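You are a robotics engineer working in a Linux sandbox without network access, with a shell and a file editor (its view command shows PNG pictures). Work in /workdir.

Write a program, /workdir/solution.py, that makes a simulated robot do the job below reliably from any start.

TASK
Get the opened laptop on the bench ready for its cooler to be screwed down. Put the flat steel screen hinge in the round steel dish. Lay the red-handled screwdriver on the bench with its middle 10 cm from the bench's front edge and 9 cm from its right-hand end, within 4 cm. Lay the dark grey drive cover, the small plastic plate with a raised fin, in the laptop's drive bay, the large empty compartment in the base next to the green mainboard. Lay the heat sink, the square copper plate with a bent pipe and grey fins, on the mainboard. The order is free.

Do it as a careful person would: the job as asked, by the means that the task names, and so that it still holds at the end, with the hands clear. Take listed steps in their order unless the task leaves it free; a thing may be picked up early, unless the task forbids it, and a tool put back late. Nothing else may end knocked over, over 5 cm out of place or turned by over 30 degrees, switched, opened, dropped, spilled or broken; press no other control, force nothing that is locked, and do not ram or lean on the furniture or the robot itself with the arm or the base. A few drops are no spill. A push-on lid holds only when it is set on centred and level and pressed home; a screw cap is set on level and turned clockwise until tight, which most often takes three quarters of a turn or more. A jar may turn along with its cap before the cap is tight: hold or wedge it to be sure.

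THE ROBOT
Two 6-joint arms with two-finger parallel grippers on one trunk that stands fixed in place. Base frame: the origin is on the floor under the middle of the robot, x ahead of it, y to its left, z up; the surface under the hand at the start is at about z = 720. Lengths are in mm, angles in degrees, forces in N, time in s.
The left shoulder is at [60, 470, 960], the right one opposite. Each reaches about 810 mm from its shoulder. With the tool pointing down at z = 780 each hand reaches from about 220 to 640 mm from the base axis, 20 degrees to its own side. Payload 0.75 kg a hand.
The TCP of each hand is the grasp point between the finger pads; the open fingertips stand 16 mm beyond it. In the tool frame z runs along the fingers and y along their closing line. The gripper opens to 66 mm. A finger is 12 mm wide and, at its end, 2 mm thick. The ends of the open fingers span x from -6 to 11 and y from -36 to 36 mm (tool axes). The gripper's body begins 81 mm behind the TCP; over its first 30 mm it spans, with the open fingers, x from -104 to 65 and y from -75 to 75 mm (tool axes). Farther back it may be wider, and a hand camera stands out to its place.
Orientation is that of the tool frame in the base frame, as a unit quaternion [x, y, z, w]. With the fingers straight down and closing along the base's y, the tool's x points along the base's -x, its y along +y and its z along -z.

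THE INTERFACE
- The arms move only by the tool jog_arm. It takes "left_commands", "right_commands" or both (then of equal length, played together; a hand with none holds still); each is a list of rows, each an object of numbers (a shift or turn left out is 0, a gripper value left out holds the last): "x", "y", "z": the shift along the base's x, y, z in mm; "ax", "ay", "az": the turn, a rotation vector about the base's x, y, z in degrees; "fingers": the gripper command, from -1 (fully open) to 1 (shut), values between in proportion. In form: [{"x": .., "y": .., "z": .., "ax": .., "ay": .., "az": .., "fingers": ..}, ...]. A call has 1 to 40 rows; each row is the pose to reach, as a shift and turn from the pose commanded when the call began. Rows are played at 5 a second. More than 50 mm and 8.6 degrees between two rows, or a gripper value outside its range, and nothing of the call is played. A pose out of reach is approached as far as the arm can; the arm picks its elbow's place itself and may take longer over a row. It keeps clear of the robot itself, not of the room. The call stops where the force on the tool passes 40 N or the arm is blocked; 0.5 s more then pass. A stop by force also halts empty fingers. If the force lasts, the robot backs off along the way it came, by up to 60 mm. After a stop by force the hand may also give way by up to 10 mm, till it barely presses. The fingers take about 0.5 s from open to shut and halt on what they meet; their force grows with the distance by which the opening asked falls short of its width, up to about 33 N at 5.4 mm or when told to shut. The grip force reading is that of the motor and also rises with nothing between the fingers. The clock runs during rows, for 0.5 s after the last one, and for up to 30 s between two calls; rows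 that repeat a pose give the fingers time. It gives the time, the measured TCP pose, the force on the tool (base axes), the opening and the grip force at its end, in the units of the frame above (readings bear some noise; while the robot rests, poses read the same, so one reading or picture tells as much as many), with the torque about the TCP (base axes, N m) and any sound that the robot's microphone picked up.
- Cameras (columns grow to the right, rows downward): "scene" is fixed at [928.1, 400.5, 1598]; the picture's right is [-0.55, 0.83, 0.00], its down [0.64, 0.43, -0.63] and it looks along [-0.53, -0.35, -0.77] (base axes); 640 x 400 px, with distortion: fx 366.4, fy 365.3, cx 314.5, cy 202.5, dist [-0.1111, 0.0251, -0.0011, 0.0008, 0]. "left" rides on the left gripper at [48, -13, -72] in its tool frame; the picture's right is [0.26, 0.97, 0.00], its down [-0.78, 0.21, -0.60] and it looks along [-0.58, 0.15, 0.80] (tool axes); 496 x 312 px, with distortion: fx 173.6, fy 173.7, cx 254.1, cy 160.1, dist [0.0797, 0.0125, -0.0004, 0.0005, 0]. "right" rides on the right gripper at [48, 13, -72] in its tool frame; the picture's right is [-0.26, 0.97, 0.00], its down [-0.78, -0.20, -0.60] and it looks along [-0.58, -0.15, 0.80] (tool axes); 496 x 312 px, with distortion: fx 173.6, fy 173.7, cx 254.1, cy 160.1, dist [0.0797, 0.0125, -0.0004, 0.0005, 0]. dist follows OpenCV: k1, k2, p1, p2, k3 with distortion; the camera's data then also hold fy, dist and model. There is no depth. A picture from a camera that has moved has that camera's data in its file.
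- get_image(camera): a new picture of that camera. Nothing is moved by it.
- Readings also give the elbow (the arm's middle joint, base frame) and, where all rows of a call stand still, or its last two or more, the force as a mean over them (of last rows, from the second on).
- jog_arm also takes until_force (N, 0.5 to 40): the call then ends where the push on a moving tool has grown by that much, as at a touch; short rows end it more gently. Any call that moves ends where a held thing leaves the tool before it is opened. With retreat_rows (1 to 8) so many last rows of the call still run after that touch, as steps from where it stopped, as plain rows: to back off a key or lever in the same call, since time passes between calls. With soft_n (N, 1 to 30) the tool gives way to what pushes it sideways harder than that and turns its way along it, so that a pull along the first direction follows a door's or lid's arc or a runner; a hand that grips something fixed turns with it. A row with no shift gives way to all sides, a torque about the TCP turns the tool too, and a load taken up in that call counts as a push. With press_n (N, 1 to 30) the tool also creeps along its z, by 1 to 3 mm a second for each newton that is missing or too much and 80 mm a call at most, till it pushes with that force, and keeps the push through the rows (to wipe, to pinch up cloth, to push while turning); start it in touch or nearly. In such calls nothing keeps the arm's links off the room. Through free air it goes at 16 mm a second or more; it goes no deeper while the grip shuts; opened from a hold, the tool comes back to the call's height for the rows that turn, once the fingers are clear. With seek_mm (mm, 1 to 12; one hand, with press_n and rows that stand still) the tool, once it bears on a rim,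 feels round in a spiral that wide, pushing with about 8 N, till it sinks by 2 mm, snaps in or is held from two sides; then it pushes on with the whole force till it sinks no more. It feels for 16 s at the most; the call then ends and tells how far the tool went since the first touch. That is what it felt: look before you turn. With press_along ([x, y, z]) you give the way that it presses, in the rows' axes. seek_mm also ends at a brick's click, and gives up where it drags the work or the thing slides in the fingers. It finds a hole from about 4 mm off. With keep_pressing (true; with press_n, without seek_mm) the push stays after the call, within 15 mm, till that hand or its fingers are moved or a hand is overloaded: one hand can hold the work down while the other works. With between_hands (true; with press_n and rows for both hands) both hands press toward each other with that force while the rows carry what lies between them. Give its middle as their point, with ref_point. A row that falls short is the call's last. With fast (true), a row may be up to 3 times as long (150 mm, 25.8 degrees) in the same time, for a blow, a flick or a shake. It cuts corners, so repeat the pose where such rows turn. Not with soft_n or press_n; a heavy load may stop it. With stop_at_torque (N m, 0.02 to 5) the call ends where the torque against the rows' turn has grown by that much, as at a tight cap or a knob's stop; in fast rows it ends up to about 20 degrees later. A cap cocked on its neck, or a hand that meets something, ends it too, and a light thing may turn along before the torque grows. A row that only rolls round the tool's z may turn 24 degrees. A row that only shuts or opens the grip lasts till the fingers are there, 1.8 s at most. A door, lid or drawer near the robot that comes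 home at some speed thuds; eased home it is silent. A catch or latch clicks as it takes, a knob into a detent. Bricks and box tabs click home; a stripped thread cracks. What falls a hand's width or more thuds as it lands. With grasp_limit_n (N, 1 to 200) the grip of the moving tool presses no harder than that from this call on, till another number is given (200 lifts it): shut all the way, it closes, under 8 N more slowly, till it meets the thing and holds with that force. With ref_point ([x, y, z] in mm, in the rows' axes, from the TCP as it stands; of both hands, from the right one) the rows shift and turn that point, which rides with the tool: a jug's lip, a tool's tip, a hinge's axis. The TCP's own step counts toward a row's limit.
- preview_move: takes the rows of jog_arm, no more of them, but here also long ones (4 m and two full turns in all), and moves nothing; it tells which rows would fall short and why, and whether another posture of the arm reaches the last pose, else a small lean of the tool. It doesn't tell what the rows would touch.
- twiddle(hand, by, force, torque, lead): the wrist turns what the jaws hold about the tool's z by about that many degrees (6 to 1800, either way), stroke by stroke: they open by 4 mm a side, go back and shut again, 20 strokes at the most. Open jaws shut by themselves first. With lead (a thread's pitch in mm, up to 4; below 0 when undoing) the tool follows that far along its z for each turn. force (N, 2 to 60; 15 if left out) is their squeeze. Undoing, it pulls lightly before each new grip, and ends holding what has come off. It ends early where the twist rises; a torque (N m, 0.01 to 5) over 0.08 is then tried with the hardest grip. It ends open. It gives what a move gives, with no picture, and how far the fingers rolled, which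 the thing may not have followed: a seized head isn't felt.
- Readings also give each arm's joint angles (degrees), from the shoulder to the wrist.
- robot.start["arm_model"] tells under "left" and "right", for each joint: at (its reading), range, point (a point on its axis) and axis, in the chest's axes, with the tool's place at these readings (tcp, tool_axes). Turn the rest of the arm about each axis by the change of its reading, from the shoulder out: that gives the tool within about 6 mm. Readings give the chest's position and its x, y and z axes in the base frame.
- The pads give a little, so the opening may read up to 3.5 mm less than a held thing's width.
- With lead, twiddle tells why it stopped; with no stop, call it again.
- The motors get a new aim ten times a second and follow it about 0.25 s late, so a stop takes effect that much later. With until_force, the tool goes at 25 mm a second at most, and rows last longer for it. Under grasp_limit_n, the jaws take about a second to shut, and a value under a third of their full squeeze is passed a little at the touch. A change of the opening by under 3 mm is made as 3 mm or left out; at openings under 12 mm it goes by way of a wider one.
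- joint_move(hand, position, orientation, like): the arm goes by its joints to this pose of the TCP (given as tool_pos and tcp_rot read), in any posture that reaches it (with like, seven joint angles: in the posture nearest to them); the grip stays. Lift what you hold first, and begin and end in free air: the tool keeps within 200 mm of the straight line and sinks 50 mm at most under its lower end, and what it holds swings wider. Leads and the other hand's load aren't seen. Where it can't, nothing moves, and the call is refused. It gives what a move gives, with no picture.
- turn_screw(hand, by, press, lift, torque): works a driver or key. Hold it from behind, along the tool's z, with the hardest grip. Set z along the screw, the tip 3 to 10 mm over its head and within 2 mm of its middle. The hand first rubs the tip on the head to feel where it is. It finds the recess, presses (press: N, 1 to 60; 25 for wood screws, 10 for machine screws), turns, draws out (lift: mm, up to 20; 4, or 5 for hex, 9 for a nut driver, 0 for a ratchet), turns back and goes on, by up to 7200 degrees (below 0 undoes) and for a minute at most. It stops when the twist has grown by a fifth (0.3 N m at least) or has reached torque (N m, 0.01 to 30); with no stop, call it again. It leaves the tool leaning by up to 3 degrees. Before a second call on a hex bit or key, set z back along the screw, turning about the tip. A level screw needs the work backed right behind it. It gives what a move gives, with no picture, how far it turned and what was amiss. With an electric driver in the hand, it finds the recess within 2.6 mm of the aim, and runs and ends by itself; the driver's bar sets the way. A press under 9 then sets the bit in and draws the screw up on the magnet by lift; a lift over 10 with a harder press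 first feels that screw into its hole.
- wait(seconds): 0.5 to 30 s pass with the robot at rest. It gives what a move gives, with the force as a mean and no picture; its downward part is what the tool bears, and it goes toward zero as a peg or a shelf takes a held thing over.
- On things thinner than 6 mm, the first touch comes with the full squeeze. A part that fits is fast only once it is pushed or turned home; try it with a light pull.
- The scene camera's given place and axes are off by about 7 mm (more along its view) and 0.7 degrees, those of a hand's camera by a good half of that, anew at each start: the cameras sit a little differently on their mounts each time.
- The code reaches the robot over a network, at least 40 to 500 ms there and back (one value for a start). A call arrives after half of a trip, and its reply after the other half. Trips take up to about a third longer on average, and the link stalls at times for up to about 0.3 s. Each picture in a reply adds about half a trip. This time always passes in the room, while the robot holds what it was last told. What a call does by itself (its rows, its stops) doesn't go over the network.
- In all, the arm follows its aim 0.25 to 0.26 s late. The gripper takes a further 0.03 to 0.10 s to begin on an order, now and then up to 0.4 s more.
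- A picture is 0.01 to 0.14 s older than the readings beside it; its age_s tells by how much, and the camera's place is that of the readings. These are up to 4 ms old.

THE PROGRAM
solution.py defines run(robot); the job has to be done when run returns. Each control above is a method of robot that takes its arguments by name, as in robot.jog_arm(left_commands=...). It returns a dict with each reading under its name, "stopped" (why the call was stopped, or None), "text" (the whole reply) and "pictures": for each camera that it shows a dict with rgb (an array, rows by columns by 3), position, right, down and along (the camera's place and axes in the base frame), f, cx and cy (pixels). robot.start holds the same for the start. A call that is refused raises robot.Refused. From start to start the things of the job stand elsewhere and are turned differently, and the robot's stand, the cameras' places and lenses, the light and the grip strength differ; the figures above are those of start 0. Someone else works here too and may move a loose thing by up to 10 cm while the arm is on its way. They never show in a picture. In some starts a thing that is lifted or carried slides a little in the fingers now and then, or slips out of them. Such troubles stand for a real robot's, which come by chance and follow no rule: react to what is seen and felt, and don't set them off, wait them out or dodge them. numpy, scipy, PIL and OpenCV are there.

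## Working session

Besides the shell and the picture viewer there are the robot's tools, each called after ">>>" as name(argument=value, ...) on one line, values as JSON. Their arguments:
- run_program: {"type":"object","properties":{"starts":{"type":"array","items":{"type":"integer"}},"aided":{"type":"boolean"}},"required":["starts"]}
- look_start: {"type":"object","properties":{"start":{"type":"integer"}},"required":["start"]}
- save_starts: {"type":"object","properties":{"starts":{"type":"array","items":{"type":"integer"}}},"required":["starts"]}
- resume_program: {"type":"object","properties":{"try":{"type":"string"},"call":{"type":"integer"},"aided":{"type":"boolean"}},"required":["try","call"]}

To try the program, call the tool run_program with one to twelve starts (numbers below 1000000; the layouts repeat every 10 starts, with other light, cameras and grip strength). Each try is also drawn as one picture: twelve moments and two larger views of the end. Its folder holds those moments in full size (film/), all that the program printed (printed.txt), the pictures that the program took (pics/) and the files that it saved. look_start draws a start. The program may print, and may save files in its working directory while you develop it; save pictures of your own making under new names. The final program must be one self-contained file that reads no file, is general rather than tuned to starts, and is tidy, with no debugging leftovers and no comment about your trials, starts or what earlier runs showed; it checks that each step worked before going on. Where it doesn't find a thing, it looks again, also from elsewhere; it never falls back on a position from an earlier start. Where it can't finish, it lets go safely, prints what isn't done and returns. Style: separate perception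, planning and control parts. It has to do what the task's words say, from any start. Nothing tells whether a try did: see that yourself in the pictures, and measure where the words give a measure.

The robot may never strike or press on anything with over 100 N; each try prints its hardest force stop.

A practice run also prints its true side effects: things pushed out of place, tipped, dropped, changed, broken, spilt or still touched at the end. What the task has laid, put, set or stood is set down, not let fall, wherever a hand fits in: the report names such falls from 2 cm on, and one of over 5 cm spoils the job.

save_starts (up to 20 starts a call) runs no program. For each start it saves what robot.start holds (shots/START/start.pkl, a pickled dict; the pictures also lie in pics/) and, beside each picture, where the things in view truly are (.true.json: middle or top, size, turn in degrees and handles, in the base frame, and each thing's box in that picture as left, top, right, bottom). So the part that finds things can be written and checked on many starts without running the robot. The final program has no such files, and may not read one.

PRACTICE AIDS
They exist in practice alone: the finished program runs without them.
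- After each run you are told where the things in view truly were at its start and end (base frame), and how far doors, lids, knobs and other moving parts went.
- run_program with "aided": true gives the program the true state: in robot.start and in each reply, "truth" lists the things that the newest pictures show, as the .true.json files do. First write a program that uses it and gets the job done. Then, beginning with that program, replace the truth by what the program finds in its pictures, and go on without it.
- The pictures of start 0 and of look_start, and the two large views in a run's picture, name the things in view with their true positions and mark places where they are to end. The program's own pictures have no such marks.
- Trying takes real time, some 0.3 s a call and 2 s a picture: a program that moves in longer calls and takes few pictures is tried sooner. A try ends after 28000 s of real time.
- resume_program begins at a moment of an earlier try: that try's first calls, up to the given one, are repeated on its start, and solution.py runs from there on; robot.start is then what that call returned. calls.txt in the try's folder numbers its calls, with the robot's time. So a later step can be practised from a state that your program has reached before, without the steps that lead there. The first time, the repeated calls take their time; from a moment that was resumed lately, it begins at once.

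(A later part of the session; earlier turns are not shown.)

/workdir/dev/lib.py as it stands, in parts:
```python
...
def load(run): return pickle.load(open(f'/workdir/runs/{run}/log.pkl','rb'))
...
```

```bash
cd /workdir; ls; ls src dev runs; wc -l src/*; cat src/00_head.py src/10_geometry.py
```

```text
__pycache__
dev
pics
runs
shots
solution.py
src
start0
dev:
T1.png
T3.png
T4.png
_sol.py
base.py
base2.py
build.py
fm_005_start0_left.npy
fm_005_start0_right.npy
fm_005_start18_left.npy
fm_005_start18_right.npy
fm_005_start2_left.npy
fm_005_start2_right.npy
fm_005_start9_left.npy
fm_005_start9_right.npy
gauge.npy
geo.py
kin.py
lib.py
m.png
m0.png
m1.png
mont.py
proxy.py
t1.py
t10.py
t11.py
t12.py
t13.py
t2.py
t3.py
t4.py
t5.py
t6.py
t7.py
t8.py
t9.py
views.pkl
views1.pkl
views2.pkl
views3.pkl
views4.pkl
x1.py

runs:
002_start1
003_start0
004_start0
005_start0
005_start18
005_start2
005_start9
006_start0
006_start3
007_start2

src:
00_head.py
10_geometry.py
20_shapes.py
30_picture.py
31_board.py
32_calib.py
60_arm.py
   19 src/00_head.py
  128 src/10_geometry.py
   33 src/20_shapes.py
   96 src/30_picture.py
  113 src/31_board.py
   55 src/32_calib.py
  117 src/60_arm.py
  561 total
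"""Get the opened laptop ready for its cooler.

The hinge goes into the dish, the screwdriver to its place near the bench's corner, the drive
cover into the drive bay and the heat sink onto the mainboard.

Parts of this file: geometry, shapes of the things, perception, planning, control, the job.
Lengths are in mm and angles in degrees; a pose is a 4 x 4 matrix in the base frame.
"""
from dataclasses import dataclass

import cv2
import numpy as np
from scipy.optimize import least_squares
from scipy.spatial.transform import Rotation

HANDS = ("left", "right")
BENCH_Z = 720.0


# ======================================================================================
# Geometry
# ======================================================================================

def pose(position=(0, 0, 0), turn=(0, 0, 0)):
    """The pose with this position and rotation vector."""
    result = np.eye(4)
    result[:3, :3] = cv2.Rodrigues(np.radians(np.asarray(turn, float)))[0]
    result[:3, 3] = position
    return result


def flat_pose(x, y, yaw, z=BENCH_Z):
    return pose((x, y, z), (0, 0, yaw))


def shifted(base, shift):
    """The pose moved along the base's axes."""
    return pose(shift) @ base


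def inverse(poses):
    return np.linalg.inv(poses)


def transform(frame, points):
    return np.asarray(points, float) @ frame[:3, :3].T + frame[:3, 3]


def turn_of(poses):
    return Rotation.from_matrix(poses[..., :3, :3]).as_rotvec(degrees=True)


def yaw_of(frame):
    return np.degrees(np.arctan2(frame[1, 0], frame[0, 0]))


def wrap(angle, period=360.0):
    return (angle + period / 2) % period - period / 2


def norm(vectors):
    return np.linalg.norm(vectors, axis=-1)


def at_height(points, z):
    """Points of the plane as points in space."""
    points = np.asarray(points, float)
    return np.concatenate([points, np.broadcast_to(z, points.shape[:-1])[..., None]], -1)


def tool_down(position, yaw=0.0, lean=0.0, roll=0.0):
    """A tool pose with the fingers down; lean tips them away from the hand's camera."""
    return (pose(position, (0, 0, yaw)) @ pose(turn=(roll, 0, 0)) @ pose(turn=(0, 180 - lean, 0)))


class Chain:
    """The kinematics of one arm, for many postures at once."""

    MOVING = [0, 1, 3, 4, 5, 6]

    def __init__(self, model, chest):
        self.home = np.array(model["at"])[self.MOVING]
        self.limits = np.array(model["range"])[self.MOVING]
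        self.points = np.array(model["point"])[self.MOVING] + chest
        axes = np.array(model["axis"])[self.MOVING]
        self.axes = axes / norm(axes)[:, None]
        self.cross = np.cross(np.eye(3), self.axes[:, None])
        self.tool = pose(np.add(model["tcp"], chest))
        self.tool[:3, :3] = Rotation.from_matrix(np.transpose(model["tool_axes"])).as_matrix()

    def links(self, joints):
        """The tool's poses, and a point and the direction of each joint's axis."""
        angles = np.radians(np.atleast_2d(joints) - self.home)[..., None, None]
        steps = np.zeros(angles.shape[:2] + (4, 4))
        turns = (np.eye(3) + np.sin(angles) * self.cross
                 + (1 - np.cos(angles)) * (self.cross @ self.cross))
        steps[..., :3, :3] = turns
        steps[..., :3, 3] = self.points - (turns @ self.points[..., None])[..., 0]
        steps[..., 3, 3] = 1
        for joint in range(1, 6):
            steps[:, joint] = steps[:, joint - 1] @ steps[:, joint]
        points = (steps[..., :3, :3] @ self.points[..., None])[..., 0] + steps[..., :3, 3]
        axes = (steps[..., :3, :3] @ self.axes[..., None])[..., 0]
        return steps[:, 5] @ self.tool, points, axes

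    def forward(self, joints):
        tools = self.links(joints)[0]
        return tools[0] if np.ndim(joints) == 1 else tools

    def solve(self, targets, seed):
        """The joint angles nearest to the seed for these poses, and what they miss them by."""
        targets = np.reshape(targets, (-1, 4, 4))
        joints = np.broadcast_to(seed, (len(targets), 6)).astype(float)
        for _ in range(25):
            tools, points, axes = self.links(joints)
            twist = np.radians(turn_of(targets @ inverse(tools)))
            error = np.hstack([targets[:, :3, 3] - tools[:, :3, 3], 200 * twist])
            if norm(error).max() < 0.01:
                break
            rates = np.concatenate([np.cross(axes, tools[:, None, :3, 3] - points), 200 * axes], 2)
            normal = rates @ rates.transpose(0, 2, 1) + 20 * np.eye(6)
            step = np.degrees(np.linalg.solve(normal, rates @ error[..., None])[..., 0])
            joints = joints + step / np.maximum(1, np.abs(step).max(1, keepdims=True) / 25)
        return joints, norm(error)

    def posture(self, targets):
        """The same, in the arm's usual posture with the elbow up and the fingers down."""
        targets = np.reshape(targets, (-1, 4, 4))
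        seeds = np.tile(self.home, (len(targets), 1))
        bearings = [np.degrees(np.arctan2(*(place - self.points[0]).T[1::-1]))
                    for place in (targets[:, :3, 3], self.tool[:3, 3])]
        seeds[:, 0] += (bearings[0] - bearings[1]) * np.sign(self.axes[0, 2])
        turn = targets @ inverse(self.forward(seeds))
        seeds[:, 5] += np.degrees(np.arctan2(turn[:, 1, 0], turn[:, 0, 0])) * np.sign(self.axes[5, 2])
        joints, misses = self.solve(targets, seeds)
        return wrap(joints), misses


def rectangle(x, y, size_x, size_y):
    return np.array([(-1, -1), (1, -1), (1, 1), (-1, 1)]) * (size_x / 2, size_y / 2) + (x, y)


def circle(radius, count=24):
    angles = np.linspace(0, 2 * np.pi, count, endpoint=False)
    return radius * np.stack([np.cos(angles), np.sin(angles)], -1)
```

```bash
cd /workdir; cat src/20_shapes.py src/30_picture.py src/31_board.py
```

```text
# ======================================================================================
# Shapes of the things
# ======================================================================================

# The laptop's frame lies on the bench under the middle of its base, x towards the screen.
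BOARD_Z = 15.5
BOARD_OUTLINE = np.array([
    (68, 61), (64.2, -30), (57, -87.5), (47.5, -95), (43.5, -107.5), (47.5, -121.2), (57.5, -128),
    (58.2, -148.2), (25, -149.5), (24.5, -163), (14, -163), (14, -153), (-105, -153), (-105, -163),
    (-121, -163), (-121, -54), (-56.2, -50.8), (-39.5, -31.2), (-38, 29), (30.5, 29.5), (32, 40),
    (41.2, 42), (43, 61)])
SOCKET_OUTLINE = np.array([
    (4.7, -88), (4.7, -140), (-4.7, -140), (-8.8, -134.2), (-26.5, -134.2), (-30.5, -140),
    (-40, -140), (-40, -88), (-30.5, -88), (-26.5, -94.2), (-8.8, -94.2), (-4.7, -88)])
SOCKET_WINDOW = (-17.9, -113.9, 22.2, 24.5)
STEEL_STRIP = (90, 50.6, 42, 161)
# Landmarks: x, y and height above the board, and for the dark patches their size.
DARK_PATCHES = np.array([
    (38.6, -9.7, 0.2, 12, 12), (3.5, 8, 0.3, 14.5, 14), (-23.8, -11.9, 0.5, 6, 20),
    (-25.6, -38.5, 0.3, 6, 6), (-40.7, -58, 0.2, 7, 18), (20.5, -30, 0.2, 6.5, 5),
    (46.7, -66.1, 0, 6, 6), (36.7, -138, -0.5, 7, 7), (50.8, -142.3, -0.7, 5.5, 5.5),
    (-44.4, -132.1, 0, 8, 6), (-77.7, -70, 0.3, 8.5, 9), (-95.4, -139.9, 0, 10, 9),
    (56.4, 32.2, 0.3, 6, 6), (91.2, 121.5, 1.3, 9.5, 10), (104.8, 67.8, 0.6, 3.5, 8.5),
    (73.9, 56.5, 0.7, 2.5, 7.5)])
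COPPER_RINGS = np.array([
    (49.4, 50.2, 0.2), (-50.7, -84, -0.2), (-113.9, -59.9, 0.1), (-111.6, -155.8, -0.6)])
SCREW_BOSSES = np.array([
    (38.2, 163.3, -1.2), (48.4, 105.5, -1.8), (-110.2, 147.2, -0.6), (-110, 82.1, -1.1),
    (-114.2, 24.2, -1.6)])
SOCKET_HOLES = np.array([
    (-0.2, -88, 0.7), (-0.2, -139.9, 0.4), (-35.5, -88, 0.8), (-35.5, -140, 0.4)])


# ======================================================================================
# Perception: pictures
# ======================================================================================

def camera_frame(data):
    frame = pose(data["position"])
    axes = np.transpose([data["right"], data["down"], data["along"]])
    frame[:3, :3] = Rotation.from_matrix(axes).as_matrix()
    return frame


class Picture:
    """One picture with its camera's place, which the calibration may put right."""

    def __init__(self, data, hand=None, joints=None, opening=None):
        self.rgb = np.asarray(data["rgb"], np.float32)
        self.focal = np.array([data["f"], data.get("fy", data["f"])])
        self.centre = np.array([data["cx"], data["cy"]])
        self.dist = np.array(data.get("dist", np.zeros(5)), float)
        self.frame = camera_frame(data)
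        self.hand, self.joints, self.opening = hand, joints, opening
        self.clear = np.ones(self.rgb.shape[:2], np.float32)

    def lens(self, local):
        """The pixels of points given in the camera's own axes."""
        depth = np.maximum(local[..., 2], 1.0)
        x, y = local[..., 0] / depth, local[..., 1] / depth
        k1, k2, p1, p2, k3 = self.dist
        r2 = np.minimum(x * x + y * y, 3.0)
        gain = 1 + r2 * (k1 + r2 * (k2 + r2 * k3))
        u = x * gain + 2 * p1 * x * y + p2 * (r2 + 2 * x * x)
        v = y * gain + p1 * (r2 + 2 * y * y) + 2 * p2 * x * y
        return np.stack([u, v], -1) * self.focal + self.centre

    def project(self, points):
        return self.lens((points - self.frame[:3, 3]) @ self.frame[:3, :3])

    def read(self, image, pixels):
        """The image's values at these pixels; zero beyond its border."""
        grid = pixels.reshape(-1, pixels.shape[-2], 2).astype(np.float32)
        values = cv2.remap(image, grid, None, cv2.INTER_LINEAR)
        return values.reshape(pixels.shape[:-1] + image.shape[2:])

    def sample(self, points):
        """The colours at these points in space, and whether they are in view."""
        pixels = self.project(points)
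        return self.read(self.rgb, pixels), self.read(self.clear, pixels) > 0.99

    def sharpness(self, points):
        """Pixels per mm on a level surface at these points."""
        depth = np.maximum((points - self.frame[:3, 3]) @ self.frame[:3, 2], 1.0)
        return self.focal[0] * np.sqrt(np.abs(self.frame[2, 3] - points[..., 2]) / depth ** 3)


def plane_grid(frame, half_x, half_y, step):
    """Points on the frame's xy plane: rows follow its x and columns its y."""
    xs, ys = (np.arange(-int(half / step), int(half / step) + 1) * step for half in (half_x, half_y))
    return transform(frame, at_height(np.stack(np.meshgrid(xs, ys, indexing="ij"), -1), 0.0))


class Drawing:
    """A square top view that is drawn in mm about its middle."""

    def __init__(self, half, step, channels=()):
        self.step, self.middle = step, int(half / step)
        self.image = np.zeros((2 * self.middle + 1,) * 2 + channels, np.uint8)

    def polygon(self, outline, colour):
        pixels = (np.asarray(outline)[:, 1::-1] / self.step + self.middle) * 16
        cv2.fillPoly(self.image, [pixels.round().astype(np.int32)], colour, shift=4)

    def box(self, x, y, size_x, size_y, colour):
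        self.polygon(rectangle(x, y, size_x, size_y), colour)

    def disc(self, x, y, radius, colour):
        self.polygon(circle(radius) + (x, y), colour)


def ramp(values, low, high):
    return np.clip((values - low) / (high - low), 0, 1).astype(np.float32)


def greenness(rgb):
    red, green, blue = np.moveaxis(rgb, -1, 0)
    return ramp((green - red) / (green + 15), 0.1, 0.3) * ramp(blue / (green + 1), 0.3, 0.45)


def peak(scores):
    """The row and column of the highest score, finer than a pixel, or None at the border."""
    row, column = np.unravel_index(np.argmax(scores), scores.shape)
    if not (0 < row < scores.shape[0] - 1 and 0 < column < scores.shape[1] - 1):
        return None
    lines = scores[row - 1:row + 2, column], scores[row, column - 1:column + 2]
    return np.add((row, column), [(a - c) / (2 * (a - 2 * b + c) - 1e-9) for a, b, c in lines])


# ======================================================================================
# Perception: the mainboard as a reference, and the arms' calibration
# ======================================================================================

def draw_board(step):
    green, dark, copper, steel = (60, 150, 95), (50, 50, 55), (225, 175, 130), (220, 225, 230)
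    drawing = Drawing(180, step, (3,))
    drawing.image[:] = 30
    drawing.polygon(BOARD_OUTLINE, green)
    drawing.box(*STEEL_STRIP, (150, 150, 140))
    drawing.polygon(SOCKET_OUTLINE, steel)
    drawing.box(*SOCKET_WINDOW, green)
    drawing.box(-113, -155.5, 16, 15, (200, 150, 110))
    for x, y, _, size_x, size_y in DARK_PATCHES:
        drawing.box(x, y, size_x, size_y, dark)
    for spots, outer, inner, rim, core in ((COPPER_RINGS, 4.5, 1.5, copper, dark),
                                           (SCREW_BOSSES, 4, 1.3, (170, 165, 145), dark),
                                           (SOCKET_HOLES, 4.8, 2.2, steel, green)):
        for x, y, _ in spots:
            drawing.disc(x, y, outer, rim)
            drawing.disc(x, y, inner, core)
    return drawing


class BoardFinder:
    """Finds the mainboard by its green shape and then by its chips, rings and holes."""

    COARSE = 3.0

    def __init__(self):
        drawing = draw_board(0.25)
        self.image = cv2.GaussianBlur(drawing.image.astype(np.float32), (0, 0), 3)
        self.marks = np.vstack([DARK_PATCHES[:, :3], COPPER_RINGS, SCREW_BOSSES, SOCKET_HOLES,
                                [SOCKET_WINDOW[:2] + (0.6,)]]) + (0, 0, BOARD_Z)
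        rounds = len(self.marks) - len(DARK_PATCHES) - 1
        sizes = np.r_[DARK_PATCHES[:, 3:].max(1), np.full(rounds, 9), max(SOCKET_WINDOW[2:])]
        self.patches = [self.colours(plane_grid(pose(mark), size / 2 + 3, size / 2 + 3, 1))
                        for mark, size in zip(self.marks, sizes)]

    def colours(self, points):
        """What the bare laptop looks like at these points of its own frame."""
        pixels = (points[..., 1::-1] + 180) * 4
        return cv2.remap(self.image, pixels.astype(np.float32), None, cv2.INTER_LINEAR)

    def outline_match(self, picture, guess, reach, turns):
        """The laptop's pose at which the board's shape covers the most green, and that share."""
        board = guess @ pose((0, 0, BOARD_Z))
        grid = plane_grid(board, 180 + reach, 180 + reach, self.COARSE)
        colours, seen = picture.sample(grid)
        evidence = (2 * greenness(colours) - 1) * seen
        best = (-np.inf, guess)
        for turn in turns:
            local = plane_grid(pose(turn=(0, 0, -turn)), 180, 180, self.COARSE)
            green = greenness(self.colours(local))
            shape = green - 0.5 * (cv2.dilate(green, np.ones((9, 9))) - green)
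            scores = cv2.matchTemplate(evidence.astype(np.float32), shape, cv2.TM_CCORR)
            spot = np.unravel_index(np.argmax(scores), scores.shape)
            shift = (np.array(spot) - (np.array(scores.shape) - 1) / 2) * self.COARSE
            if scores.max() / green.sum() > best[0]:
                best = (scores.max() / green.sum(), guess @ flat_pose(*shift, turn, 0))
        return best[1], best[0]

    def landmarks(self, picture, laptop, reach):
        """The indices and pixels of the landmarks that show near their expected places."""
        found, pixels = [], []
        for index, (mark, patch) in enumerate(zip(self.marks, self.patches)):
            frame = laptop @ pose(mark)
            half = len(patch) // 2 + reach
            colours, seen = picture.sample(plane_grid(frame, half, half, 1))
            if picture.sharpness(frame[:3, 3]) < 0.4 or not seen[reach:-reach, reach:-reach].all():
                continue
            scores = cv2.matchTemplate(colours, patch, cv2.TM_CCOEFF_NORMED)
            spot = peak(scores)
            if spot is not None and scores.max() > 0.6:
                found.append(index)
                pixels.append(picture.project(transform(frame, [*(spot - reach), 0])))
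        return np.array(found, int), np.reshape(pixels, (-1, 2))

    def measure(self, picture, laptop):
        """Points of the laptop's frame and their pixels, or None where too little shows."""
        for coarse in (False, True):
            guess = laptop
            if coarse:
                guess = self.outline_match(picture, laptop, 90, np.arange(-12, 13, 3))[0]
            for reach in (9, 6, 3):
                found, pixels = self.landmarks(picture, guess, reach)
                if len(found) < 6:
                    break
                guess, misses = self.fit(picture, guess, self.marks[found], pixels)
            else:
                good = misses < 1.2
                if good.sum() >= 7 and good.mean() > 0.7:
                    return self.marks[found[good]], pixels[good]
        return None

    @staticmethod
    def fit(picture, laptop, points, pixels):
        """Where the laptop seems to lie, if the camera's place is taken as it is."""
        def moved(change):
            return picture.frame @ pose(change[:3], change[3:]) @ inverse(picture.frame) @ laptop

        def misses(change):
            return picture.project(transform(moved(change), points)) - pixels

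        def residuals(change):
            return np.r_[misses(change).ravel(), change[:3] / 40, change[3:] / 10]

        change = np.zeros(6)
        for scale in (4.0, 0.7):
            change = least_squares(residuals, change, loss="cauchy", f_scale=scale, max_nfev=20).x
        return moved(change), norm(misses(change))
```

```bash
cd /workdir; cat src/32_calib.py src/60_arm.py dev/x1.py dev/proxy.py dev/lib.py dev/build.py dev/mont.py
```

```text
class Calibration:
    """The joints' offsets, the hand cameras' mounts and the laptop's pose that fit all views."""

    SPREAD = np.array([1.5, 0.8, 0.8, 3, 1.5, 3, 4, 4, 4, 0.3, 0.3, 0.3])
    LAPTOP_SPREAD = np.array([20, 20, 3.0])

    def __init__(self, chains, mounts, laptop):
        self.chains, self.given_mounts = chains, mounts
        self.errors = {hand: np.zeros(12) for hand in HANDS}
        self.laptop = laptop
        self.views = []
        self.finger_edges = {}

    def offsets(self, hand):
        return self.errors[hand][:6]

    def mount(self, hand, errors=None):
        errors = self.errors[hand] if errors is None else errors
        return pose(errors[6:9]) @ self.given_mounts[hand] @ pose(turn=errors[9:])

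    def tool(self, hand, joints):
        return self.chains[hand].forward(joints + self.offsets(hand))

    def camera(self, hand, joints):
        return self.tool(hand, joints) @ self.mount(hand)

    def add_view(self, picture, points, pixels):
        self.views.append((picture, points, pixels))
        self.refit()

    def refit(self):
        first = self.laptop

        def residuals(values):
            laptop = first @ flat_pose(*values[24:], 0)
            parts = [values / np.r_[self.SPREAD, self.SPREAD, self.LAPTOP_SPREAD]]
            for hand, errors in zip(HANDS, values[:24].reshape(2, 12)):
                views = [view for view in self.views if view[0].hand == hand]
                if not views:
                    continue
                mount = self.mount(hand, errors)
                joints = np.array([picture.joints for picture, _, _ in views]) + errors[:6]
                into_camera = inverse(self.chains[hand].forward(joints) @ mount) @ laptop
                for (picture, points, pixels), frame in zip(views, into_camera):
                    parts.append((picture.lens(transform(frame, points)) - pixels).ravel())
                if hand in self.finger_edges:
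                    parts.append(self.finger_edges[hand](mount))
            return np.concatenate(parts)

        start = np.r_[self.errors["left"], self.errors["right"], 0, 0, 0]
        values = least_squares(residuals, start, loss="soft_l1", f_scale=2, max_nfev=25).x
        self.errors = dict(zip(HANDS, values[:24].reshape(2, 12)))
        self.laptop = first @ flat_pose(*values[24:], 0)


# ======================================================================================
# Control
# ======================================================================================

class Link:
    """The robot's calls, with its newest readings."""

    def __init__(self, robot):
        self.robot, self.readings = robot, robot.start

    def call(self, name, **arguments):
        reply = getattr(self.robot, name)(**arguments)
        if "left_tool_pos" in reply:
            self.readings = reply
        return reply

    def tool(self, hand):
        frame = pose(self.readings[hand + "_tool_pos"])
        frame[:3, :3] = Rotation.from_quat(self.readings[hand + "_tcp_rot"]).as_matrix()
        return frame


class Arm:
    """Moves one hand to true poses; each joint's command leads by the play its friction makes."""

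    PLAY = np.array([0.17, 1.0, 0.55, 0.2, 0.25, 0.2])
    FULL_OPENING = 66.0

    def __init__(self, link, hand, calibration):
        self.link, self.hand, self.calibration = link, hand, calibration
        self.chain = calibration.chains[hand]
        self.lead = np.zeros(6)

    @property
    def joints(self):
        angles = np.array(self.link.readings[self.hand + "_joint angles"])[Chain.MOVING]
        return self.chain.solve(self.link.tool(self.hand), angles)[0][0]

    @property
    def tool(self):
        return self.calibration.tool(self.hand, self.joints)

    @property
    def opening(self):
        return self.link.readings[self.hand + "_gripper_width"]

    def path_to(self, target, start, step):
        """Joint readings along a straight line; the hand turns the way its joints allow."""
        offsets = self.calibration.offsets(self.hand)
        ends = np.array([start + offsets, self.chain.posture(target)[0][0]])
        first, last = self.chain.forward(ends)
        distance = norm(last[:3, 3] - first[:3, 3])
        count = int(max(distance / step, np.abs(ends[1] - ends[0]).max() / 7)) + 1
        shares = np.arange(1, count + 1)[:, None] / count
        seeds = ends[0] + shares * (ends[1] - ends[0])
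        poses = self.chain.forward(seeds)
        poses[:, :3, 3] = first[:3, 3] + shares * (last[:3, 3] - first[:3, 3])
        return self.chain.solve(poses, seeds)[0] - offsets

    def follow(self, path, opening=None, **options):
        """Plays a path of joint readings; returns why it was stopped, if it was."""
        for part in np.array_split(path, (len(path) - 1) // 18 + 1):
            before = self.joints
            commands, lead, last = [before + self.lead], self.lead, before
            for joints in part:
                moving = np.abs(joints - last) > 0.04
                lead = np.where(moving, self.PLAY * np.sign(joints - last), lead)
                last = np.where(moving, joints, last)
                commands.append(last + lead)
            rows = self.rows(np.array(commands), opening)
            reply = self.link.call("jog_arm", **{self.hand + "_commands": rows}, **options)
            self.lead = np.clip(commands[-1] - self.joints, -self.PLAY, self.PLAY)
            if reply["stopped"]:
                self.lead = np.zeros(6)
                return reply["stopped"]
        return None

    def rows(self, commands, opening):
        tools = self.chain.forward(commands)
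        sizes = np.maximum(norm(np.diff(tools[:, :3, 3], axis=0)) / 48,
                           norm(turn_of(tools[1:] @ inverse(tools[:-1]))) / 8.3)
        finer = np.vstack([np.linspace(a, b, int(size) + 2)[1:]
                           for a, b, size in zip(commands, commands[1:], sizes)])
        targets = self.chain.forward(finer)
        changes = np.hstack([targets[:, :3, 3] - tools[0, :3, 3], turn_of(targets @ inverse(tools[0]))])
        rows = [dict(zip(("x", "y", "z", "ax", "ay", "az"), change)) for change in changes.tolist()]
        if opening is not None:
            for row in rows:
                row["fingers"] = self.finger_command(opening)
        return rows

    def finger_command(self, opening):
        return float(np.clip(1 - 2 * opening / self.FULL_OPENING, -1, 1))

    def move(self, *targets, step=35.0, opening=None, **options):
        path = [self.joints]
        for target in targets:
            path.extend(self.path_to(target, path[-1], step))
        return self.follow(np.array(path[1:]), opening, **options)

    def miss(self, target):
        """How far the hand is from a pose; a degree counts as a millimetre."""
        tool = self.tool
        return max(norm(tool[:3, 3] - target[:3, 3]), norm(turn_of(tool @ inverse(target))))

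    def settle(self, target, tolerance=1.0, tries=4):
        for _ in range(tries):
            if self.miss(target) < tolerance or self.move(target):
                break
        return self.miss(target)

    def set_fingers(self, opening, seconds=0.4, **options):
        rows = [{"fingers": self.finger_command(opening)}] * int(round(5 * seconds))
        self.link.call("jog_arm", **{self.hand + "_commands": rows}, **options)
        return self.opening


def run(robot):
    robot=Proxy(robot)
    try: go(robot)
    finally: save_log()
def go(robot):
    T={t['name']:t for t in robot.start['truth']}
    link=Link(robot); st=robot.start
    chains={h:Chain(st['arm_model'][h],st['chest position']) for h in HANDS}
    mounts={h:inverse(link.tool(h))@camera_frame(st['pictures'][h]) for h in HANDS}
    B=BoardFinder()
    lap,sc=B.outline_match(Picture(st['pictures']['scene']),flat_pose(450,100,0),200,np.arange(-20,21,2))
    print('scene',lap[:2,3],yaw_of(lap),sc,T['opened laptop']['centre'])
    cal=Calibration(chains,mounts,lap)
    arms={h:Arm(link,h,cal) for h in HANDS}
    errs=[]
    def snap(h,tag):
        robot.tag=tag
        a=arms[h]; d=link.call('get_image',camera=h)['pictures'][h]
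        q=a.chain.solve(camera_frame(d)@inverse(mounts[h]),a.joints)[0][0]
        p=Picture(d,h,q,a.opening); p.frame=cal.camera(h,q)
        LOG[-1][1]['q']=q; LOG[-1][1]['opening']=a.opening
        p.clear[105:]=cv2.erode((p.rgb.max(2)>70).astype(np.float32),np.ones((3,3)))[105:] if 0 else p.clear[105:]
        return p
    def mv(h,t,**kw):
        a=arms[h]; a.move(t,**kw); e=[a.miss(t)]
        for k in range(2):
            if e[-1]>0.8: a.move(t); e.append(a.miss(t))
        errs.append(e)
    for h,sg in (('left',1),('right',-1)):
        o='right' if h=='left' else 'left'
        arms[o].move(tool_down((330,-sg*400,980)))
        for (x,y,z,yaw,lean) in [(-60,-20,190,0,0),(-50,0,120,-50,0),(-70,-40,100,50,8),(-60,30,150,20,-8),(-80,-60,90,-20,0),(-40,-10,110,80,5),(-40,-10,110,-80,5)]:
            if h=='right': y=-90-y*0.7
            else: y+=20
            t=cal.laptop@tool_down((x,y,z),yaw,lean)
            if chains[h].posture(t)[1][0]>1: print('skip'); continue
            mv(h,t); p=snap(h,'cal'); r=B.measure(p,cal.laptop)
            if r is None: print('no board'); continue
            e=norm(p.project(transform(cal.laptop,r[0]))-r[1]).mean()
            cal.add_view(p,*r); LOG[-1][1]['marks']=r
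            print(h,len(r[0]),'%.1f'%e,end='; ')
        print(cal.errors[h].round(1),cal.laptop[:2,3].round(1),round(yaw_of(cal.laptop),2))
        names=['copper heat sink','grey drive cover'] if h=='left' else ['steel screen hinge','red screwdriver','screw dish']
        for n in names:
            c=np.array(T[n]['centre']); top=T[n]['foot_top_z'][1]
            arms[h].move(tool_down((*arms[h].tool[:2,3],880)))
            arms[h].move(tool_down((min(c[0],520),c[1],880)))
            snap(h,'look')
            for t in LOG[-1][1]['truth']: T[t['name']]=t
            c=np.array(T[n]['centre'])
            for yaw in (-110,-70,-35,0,35,70,110):
                for dz,back,lean in ((38,0,0),(60,45,25)) if 'dish' not in n else ((90,10,0),):
                    t=tool_down((c[0],c[1],top+dz),yaw,lean); t=shifted(t,-back*np.array([np.cos(np.radians(yaw)),np.sin(np.radians(yaw)),0]))
                    q,m=chains[h].posture(t)
                    if m[0]>1 or abs(q[0,5])>170: continue
                    mv(h,t); snap(h,n)
            arms[h].move(shifted(arms[h].tool,(0,0,60)))
        mv(h,tool_down((400,620 if h=='left' else -330,900),0,0))
        for w in (66,44,22,0):
            arms[h].set_fingers(w,0.6)
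            for k in range(2):
                arms[h].move(tool_down((400+30*k,(620 if h=='left' else -330)+20*k,880),-30*sg+60*k*sg,-20)); snap(h,'fingers')
        arms[h].set_fingers(66)
    LOG[0][1]['cal']=(cal.errors,cal.laptop,mounts)
    for k in range(3): print('move err',k,np.percentile([e[min(k,len(e)-1)] for e in errs],[50,90,100]).round(1))
import pickle, time
LOG=[]
class Proxy:
    def __init__(s,r):
        s._r=r; s.start=r.start; LOG.append(('start',dict(r.start))); s.tag=''
    def __getattr__(s,name):
        f=getattr(s._r,name)
        if not callable(f) or isinstance(f,type): return f
        def g(**kw):
            rep=f(**kw); d=dict(rep); d['call']=(name,kw); LOG.append((s.tag,d)); return rep
        return g
def save_log(): pickle.dump(LOG,open('log.pkl','wb'))
import os
os.environ.setdefault('OMP_NUM_THREADS','1'); os.environ.setdefault('OPENBLAS_NUM_THREADS','1')
import pickle,time,json,glob,sys
from build import source
open('/workdir/dev/_sol.py','w').write(source())
from _sol import *
from mont import mont
cv2.setNumThreads(1)
np.set_printoptions(suppress=True,linewidth=200,precision=2)
def load(run): return pickle.load(open(f'/workdir/runs/{run}/log.pkl','rb'))
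def u8(a): return np.ascontiguousarray(np.clip(a,0,255).astype(np.uint8)[:,:,::-1])
import glob,sys
def source(extra=(),upto='99'):
    return ''.join(open(f).read() for f in sorted(glob.glob('/workdir/src/*.py')) if f.split('/')[-1][:2]<=upto)+''.join(open(f).read() for f in extra)
if __name__=='__main__':
    open('/workdir/solution.py','w').write(source(sys.argv[1:]).rstrip()+'\n')
import sys,pickle,cv2,numpy as np
def mont(ims,cols=3,scale=1.0,out='dev/m.png'):
    h=max(i.shape[0] for i in ims);w=max(i.shape[1] for i in ims)
    ims=[cv2.copyMakeBorder(i,0,h-i.shape[0],0,w-i.shape[1],cv2.BORDER_CONSTANT) for i in ims]
    while len(ims)%cols: ims.append(np.zeros_like(ims[0]))
    m=np.vstack([np.hstack(ims[i:i+cols]) for i in range(0,len(ims),cols)])
    if scale!=1: m=cv2.resize(m,None,fx=scale,fy=scale,interpolation=cv2.INTER_CUBIC if scale>1 else cv2.INTER_AREA)
    cv2.imwrite(out,m)
if __name__=='__main__':
    L=pickle.load(open(sys.argv[1]+'/log.pkl','rb'))
    idx=[int(a) for a in sys.argv[2].split(',')]
    ims=[]
    for i in idx:
        for c,p in L[i][1]['pictures'].items():
            im=np.ascontiguousarray(p['rgb'][:,:,::-1]); cv2.putText(im,f'{i} {L[i][0]}',(3,im.shape[0]-5),0,0.5,(0,255,255),1); ims.append(im)
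    mont(ims,int(sys.argv[3]),float(sys.argv[4]))
```

```bash
cd /workdir; python3 - <<'E'
import pickle
L=pickle.load(open('runs/007_start2/log.pkl','rb'))
from collections import defaultdict
d=defaultdict(list)
for i,(t,r) in enumerate(L):
    if 'pictures' in r and r['pictures']: d[(t,tuple(r['pictures']))].append(i)
for k,v in d.items(): print(k,v)
print(L[0][1]['cal'])
for t in L[0][1]['truth']: print(t)
E
ls runs/007_start2 runs/007_start2/film | head -40; cat shots/0/pics/*scene*.true.json | head -100
```

```text
('start', ('scene', 'right', 'left')) [0]
('cal', ('left',)) [5, 9, 13, 17, 20, 24, 29]
('look', ('left',)) [32, 93]
('copper heat sink', ('left',)) [36, 40, 44, 48, 52, 56, 61, 65, 69, 72, 76, 80, 84, 88]
('grey drive cover', ('left',)) [97, 101, 105, 109, 113, 117, 121, 125, 128, 132, 136, 140, 144, 147]
('fingers', ('left',)) [155, 157, 160, 162, 165, 167, 170, 172]
('cal', ('right',)) [178, 182, 186, 190, 194, 198, 203]
('look', ('right',)) [206, 260, 312]
('steel screen hinge', ('right',)) [210, 214, 216, 220, 224, 228, 232, 236, 239, 243, 247, 251, 255]
('red screwdriver', ('right',)) [264, 268, 272, 276, 280, 284, 288, 292, 296, 300, 304, 308]
('screw dish', ('right',)) [316, 319, 323, 327, 329, 333, 337]
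('fingers', ('right',)) [344, 346, 349, 351, 354, 356, 359, 361]
({'left': array([-0.59537693, -0.04200253,  0.29618418,  2.12440729,  1.12332138,
        0.68056508, -7.18274648,  2.20213074,  4.31730735,  0.23315311,
       -0.26231643, -0.20104563]), 'right': array([ 1.51260233,  0.22343164, -0.15122207, -4.12163526,  1.38500457,
       -0.37370812, -0.48199174,  0.63723022,  1.88202111, -0.06535625,
        0.13743734,  0.09130653])}, array([[ 9.99994957e-01,  3.17569434e-03,  0.00000000e+00,
         3.95151375e+02],
       [-3.17569434e-03,  9.99994957e-01,  0.00000000e+00,
         6.94380161e+01],
       [ 0.00000000e+00,  0.00000000e+00,  1.00000000e+00,
         7.20000000e+02],
       [ 0.00000000e+00,  0.00000000e+00,  0.00000000e+00,
         1.00000000e+00]]), {'left': array([[ 2.56780147e-01, -7.76426806e-01, -5.75521825e-01,
         4.86638199e+01],
       [ 9.66469795e-01,  2.06101814e-01,  1.53160626e-01,
        -1.28590401e+01],
       [-3.01923814e-04, -5.95553069e-01,  8.03315910e-01,
        -7.36447399e+01],
       [ 0.00000000e+00,  0.00000000e+00,  0.00000000e+00,
         1.00000000e+00]]), 'right': array([[-2.56610105e-01, -7.76496129e-01, -5.75504141e-01,
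         4.85901826e+01],
       [ 9.66515002e-01, -2.06197881e-01, -1.52745487e-01,
         1.27236052e+01],
       [-6.14549144e-05, -5.95429422e-01,  8.03407618e-01,
        -7.14212435e+01],
       [ 0.00000000e+00,  0.00000000e+00,  0.00000000e+00,
         1.00000000e+00]])})
{'name': 'steel screen hinge', 'centre': [315.0, -55.0, 739.0], 'size': [45.0, 66.0, 7.0], 'yaw': -90.0, 'tilt': 0, 'foot_top_z': [736.0, 742.0]}
{'name': 'screw dish', 'centre': [290.0, -262.0, 741.0], 'size': [150.0, 146.0, 42.0], 'yaw': 14.0, 'tilt': 0, 'foot_top_z': [720.0, 762.0]}
{'name': 'red screwdriver', 'centre': [585.0, -194.0, 729.0], 'size': [145.0, 17.0, 19.0], 'yaw': -67.0, 'tilt': 1, 'foot_top_z': [719.0, 739.0]}
{'name': 'repair bench', 'top': [588.0, 383.0, 720.0], 'size': [1643.0, 725.0], 'yaw': -90.0}
{'name': 'grey drive cover', 'centre': [475.0, 379.0, 733.0], 'size': [100.0, 66.0, 26.0], 'yaw': 175.0, 'tilt': 0, 'foot_top_z': [720.0, 746.0]}
{'name': 'laptop drive bay', 'top': [383.0, 168.0, 723.0], 'size': [116.0, 96.0], 'yaw': -90.0}
{'name': 'copper heat sink', 'centre': [319.0, 482.0, 725.0], 'size': [130.0, 115.0, 12.0], 'yaw': 45.0, 'tilt': 0, 'foot_top_z': [719.0, 731.0]}
{'name': 'green mainboard', 'centre': [374.0, 18.0, 734.0], 'size': [226.0, 186.0, 12.0], 'yaw': -90.0, 'tilt': 0, 'foot_top_z': [728.0, 740.0]}
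{'name': 'silver fan rotor', 'centre': [482.0, 13.0, 743.0], 'moves': 'turns', 'axis': [0.0, 0.0, 1.0], 'pivot': [482.0, 13.0, 738.0], 'now': 0.0, 'shut_open': [0.0, 360.0]}
{'name': 'silver blower fan', 'centre': [488.0, 13.0, 742.0], 'size': [62.0, 62.0, 9.0], 'yaw': -76.0, 'tilt': 0, 'foot_top_z': [738.0, 747.0]}
{'name': 'laptop screen lid', 'centre': [591.0, 69.0, 835.0], 'handles': [[650.0, 70.0, 924.0]], 'moves': 'turns', 'axis': [0.0, 1.0, 0.0], 'pivot': [526.0, 70.0, 741.0], 'now': 124.0, 'shut_open': [0.0, 124.0]}
{'name': 'opened laptop', 'centre': [401.0, 70.0, 731.0], 'size': [340.0, 251.0, 23.0], 'yaw': -90.0, 'tilt': 0, 'foot_top_z': [720.0, 743.0]}
{'name': 'white ribbon cable', 'centre': [582.0, -381.0, 721.0], 'corners': [[616.0, -395.0, 720.0], [555.0, -357.0, 720.0], [548.0, -367.0, 720.0], [609.0, -405.0, 720.0]], 'top_z': 721.0, 'own_corners': [[548.0, -367.0, 720.0], [609.0, -405.0, 720.0], [616.0, -395.0, 720.0], [555.0, -357.0, 720.0]], 'lies_open': 1.0}
{'name': 'small steel bracket', 'centre': [676.0, -321.0, 721.0], 'size': [10.0, 9.0, 2.0], 'yaw': -60.0, 'tilt': 0, 'foot_top_z': [720.0, 722.0]}
{'name': 'white antenna wire', 'centre': [644.0, 254.0, 721.0], 'corners': [[720.0, 222.0, 720.0], [620.0, 334.0, 721.0], [614.0, 280.0, 721.0], [672.0, 220.0, 721.0]], 'top_z': 722.0}
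runs/007_start2:
calls.txt
film
film.png
log.pkl
pics
printed.txt
solution.py

runs/007_start2/film:
00_0s.png
01_23s.png
02_53s.png
03_78s.png
04_105s.png
05_131s.png
06_158s.png
07_197s.png
08_248s.png
09_311s.png
10_384s.png
11_469s.png
{"time_s": 0.0, "things": [{"name": "steel screen hinge", "centre": [365.0, -55.0, 739.0], "size": [45.0, 66.0, 7.0], "yaw": -90.0, "tilt": 0, "foot_top_z": [736.0, 742.0], "box": [279, 193, 300, 209]}, {"name": "screw dish", "centre": [385.0, -327.0, 741.0], "size": [150.0, 146.0, 42.0], "yaw": 144.0, "tilt": 0, "foot_top_z": [720.0, 762.0], "box": [194, 147, 240, 185]}, {"name": "red screwdriver", "centre": [584.0, -197.0, 729.0], "size": [145.0, 17.0, 19.0], "yaw": -157.0, "tilt": 1, "foot_top_z": [719.0, 739.0], "box": [196, 209, 216, 251]}, {"name": "repair bench", "top": [638.0, 383.0, 720.0], "size": [1643.0, 725.0], "yaw": -90.0}, {"name": "grey drive cover", "centre": [571.0, 440.0, 733.0], "size": [100.0, 66.0, 26.0], "yaw": -121.0, "tilt": 0, "foot_top_z": [720.0, 746.0], "box": [391, 321, 435, 374]}, {"name": "laptop drive bay", "top": [433.0, 168.0, 723.0], "size": [116.0, 96.0], "yaw": -90.0}, {"name": "copper heat sink", "centre": [409.0, 367.0, 725.0], "size": [130.0, 115.0, 12.0], "yaw": -66.0, "tilt": 0, "foot_top_z": [719.0, 731.0], "box": [385, 262, 435, 300]}, {"name": "green mainboard", "centre": [424.0, 18.0, 734.0], "size": [226.0, 186.0, 12.0], "yaw": -90.0, "tilt": 0, "foot_top_z": [728.0, 740.0], "box": [253, 188, 324, 268]}, {"name": "silver fan rotor", "centre": [532.0, 13.0, 743.0], "moves": "turns", "axis": [0.0, 0.0, 1.0], "pivot": [532.0, 13.0, 738.0], "now": 0.0, "shut_open": [0.0, 360.0], "box": [267, 242, 280, 253]}, {"name": "silver blower fan", "centre": [538.0, 13.0, 742.0], "size": [62.0, 62.0, 9.0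], "yaw": -76.0, "tilt": 0, "foot_top_z": [738.0, 747.0], "box": [257, 237, 284, 261]}, {"name": "opened laptop", "centre": [451.0, 70.0, 731.0], "size": [340.0, 251.0, 23.0], "yaw": -90.0, "tilt": 0, "foot_top_z": [720.0, 743.0], "box": [235, 186, 382, 305]}, {"name": "laptop screen lid", "centre": [641.0, 69.0, 835.0], "handles": [[700.0, 70.0, 924.0]], "moves": "turns", "axis": [0.0, 1.0, 0.0], "pivot": [576.0, 70.0, 741.0], "now": 124.0, "shut_open": [0.0, 124.0], "box": [181, 234, 335, 318]}]}
```

View /workdir/start0/pics/000_scene.png

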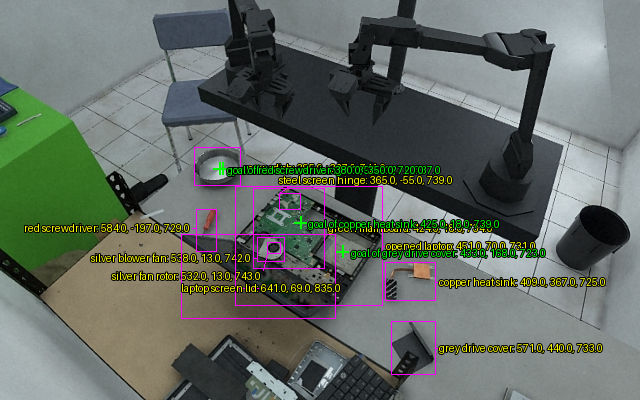

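```bash
cd /workdir; python3 dev/mont.py runs/007_start2 344,349,351,354,356,359 2 1.6; cp dev/m.png dev/m0.png; python3 dev/mont.py runs/007_start2 210,214,220,224,232,236 2 1.6; cp dev/m.png dev/m1.png; python3 dev/mont.py runs/007_start2 44,48,52,56,69,72 2 1.6; cp dev/m.png dev/m2.png;  python3 dev/mont.py runs/007_start2 97,101,113,117,128,132 2 1.6
```

```text
(no output)
```

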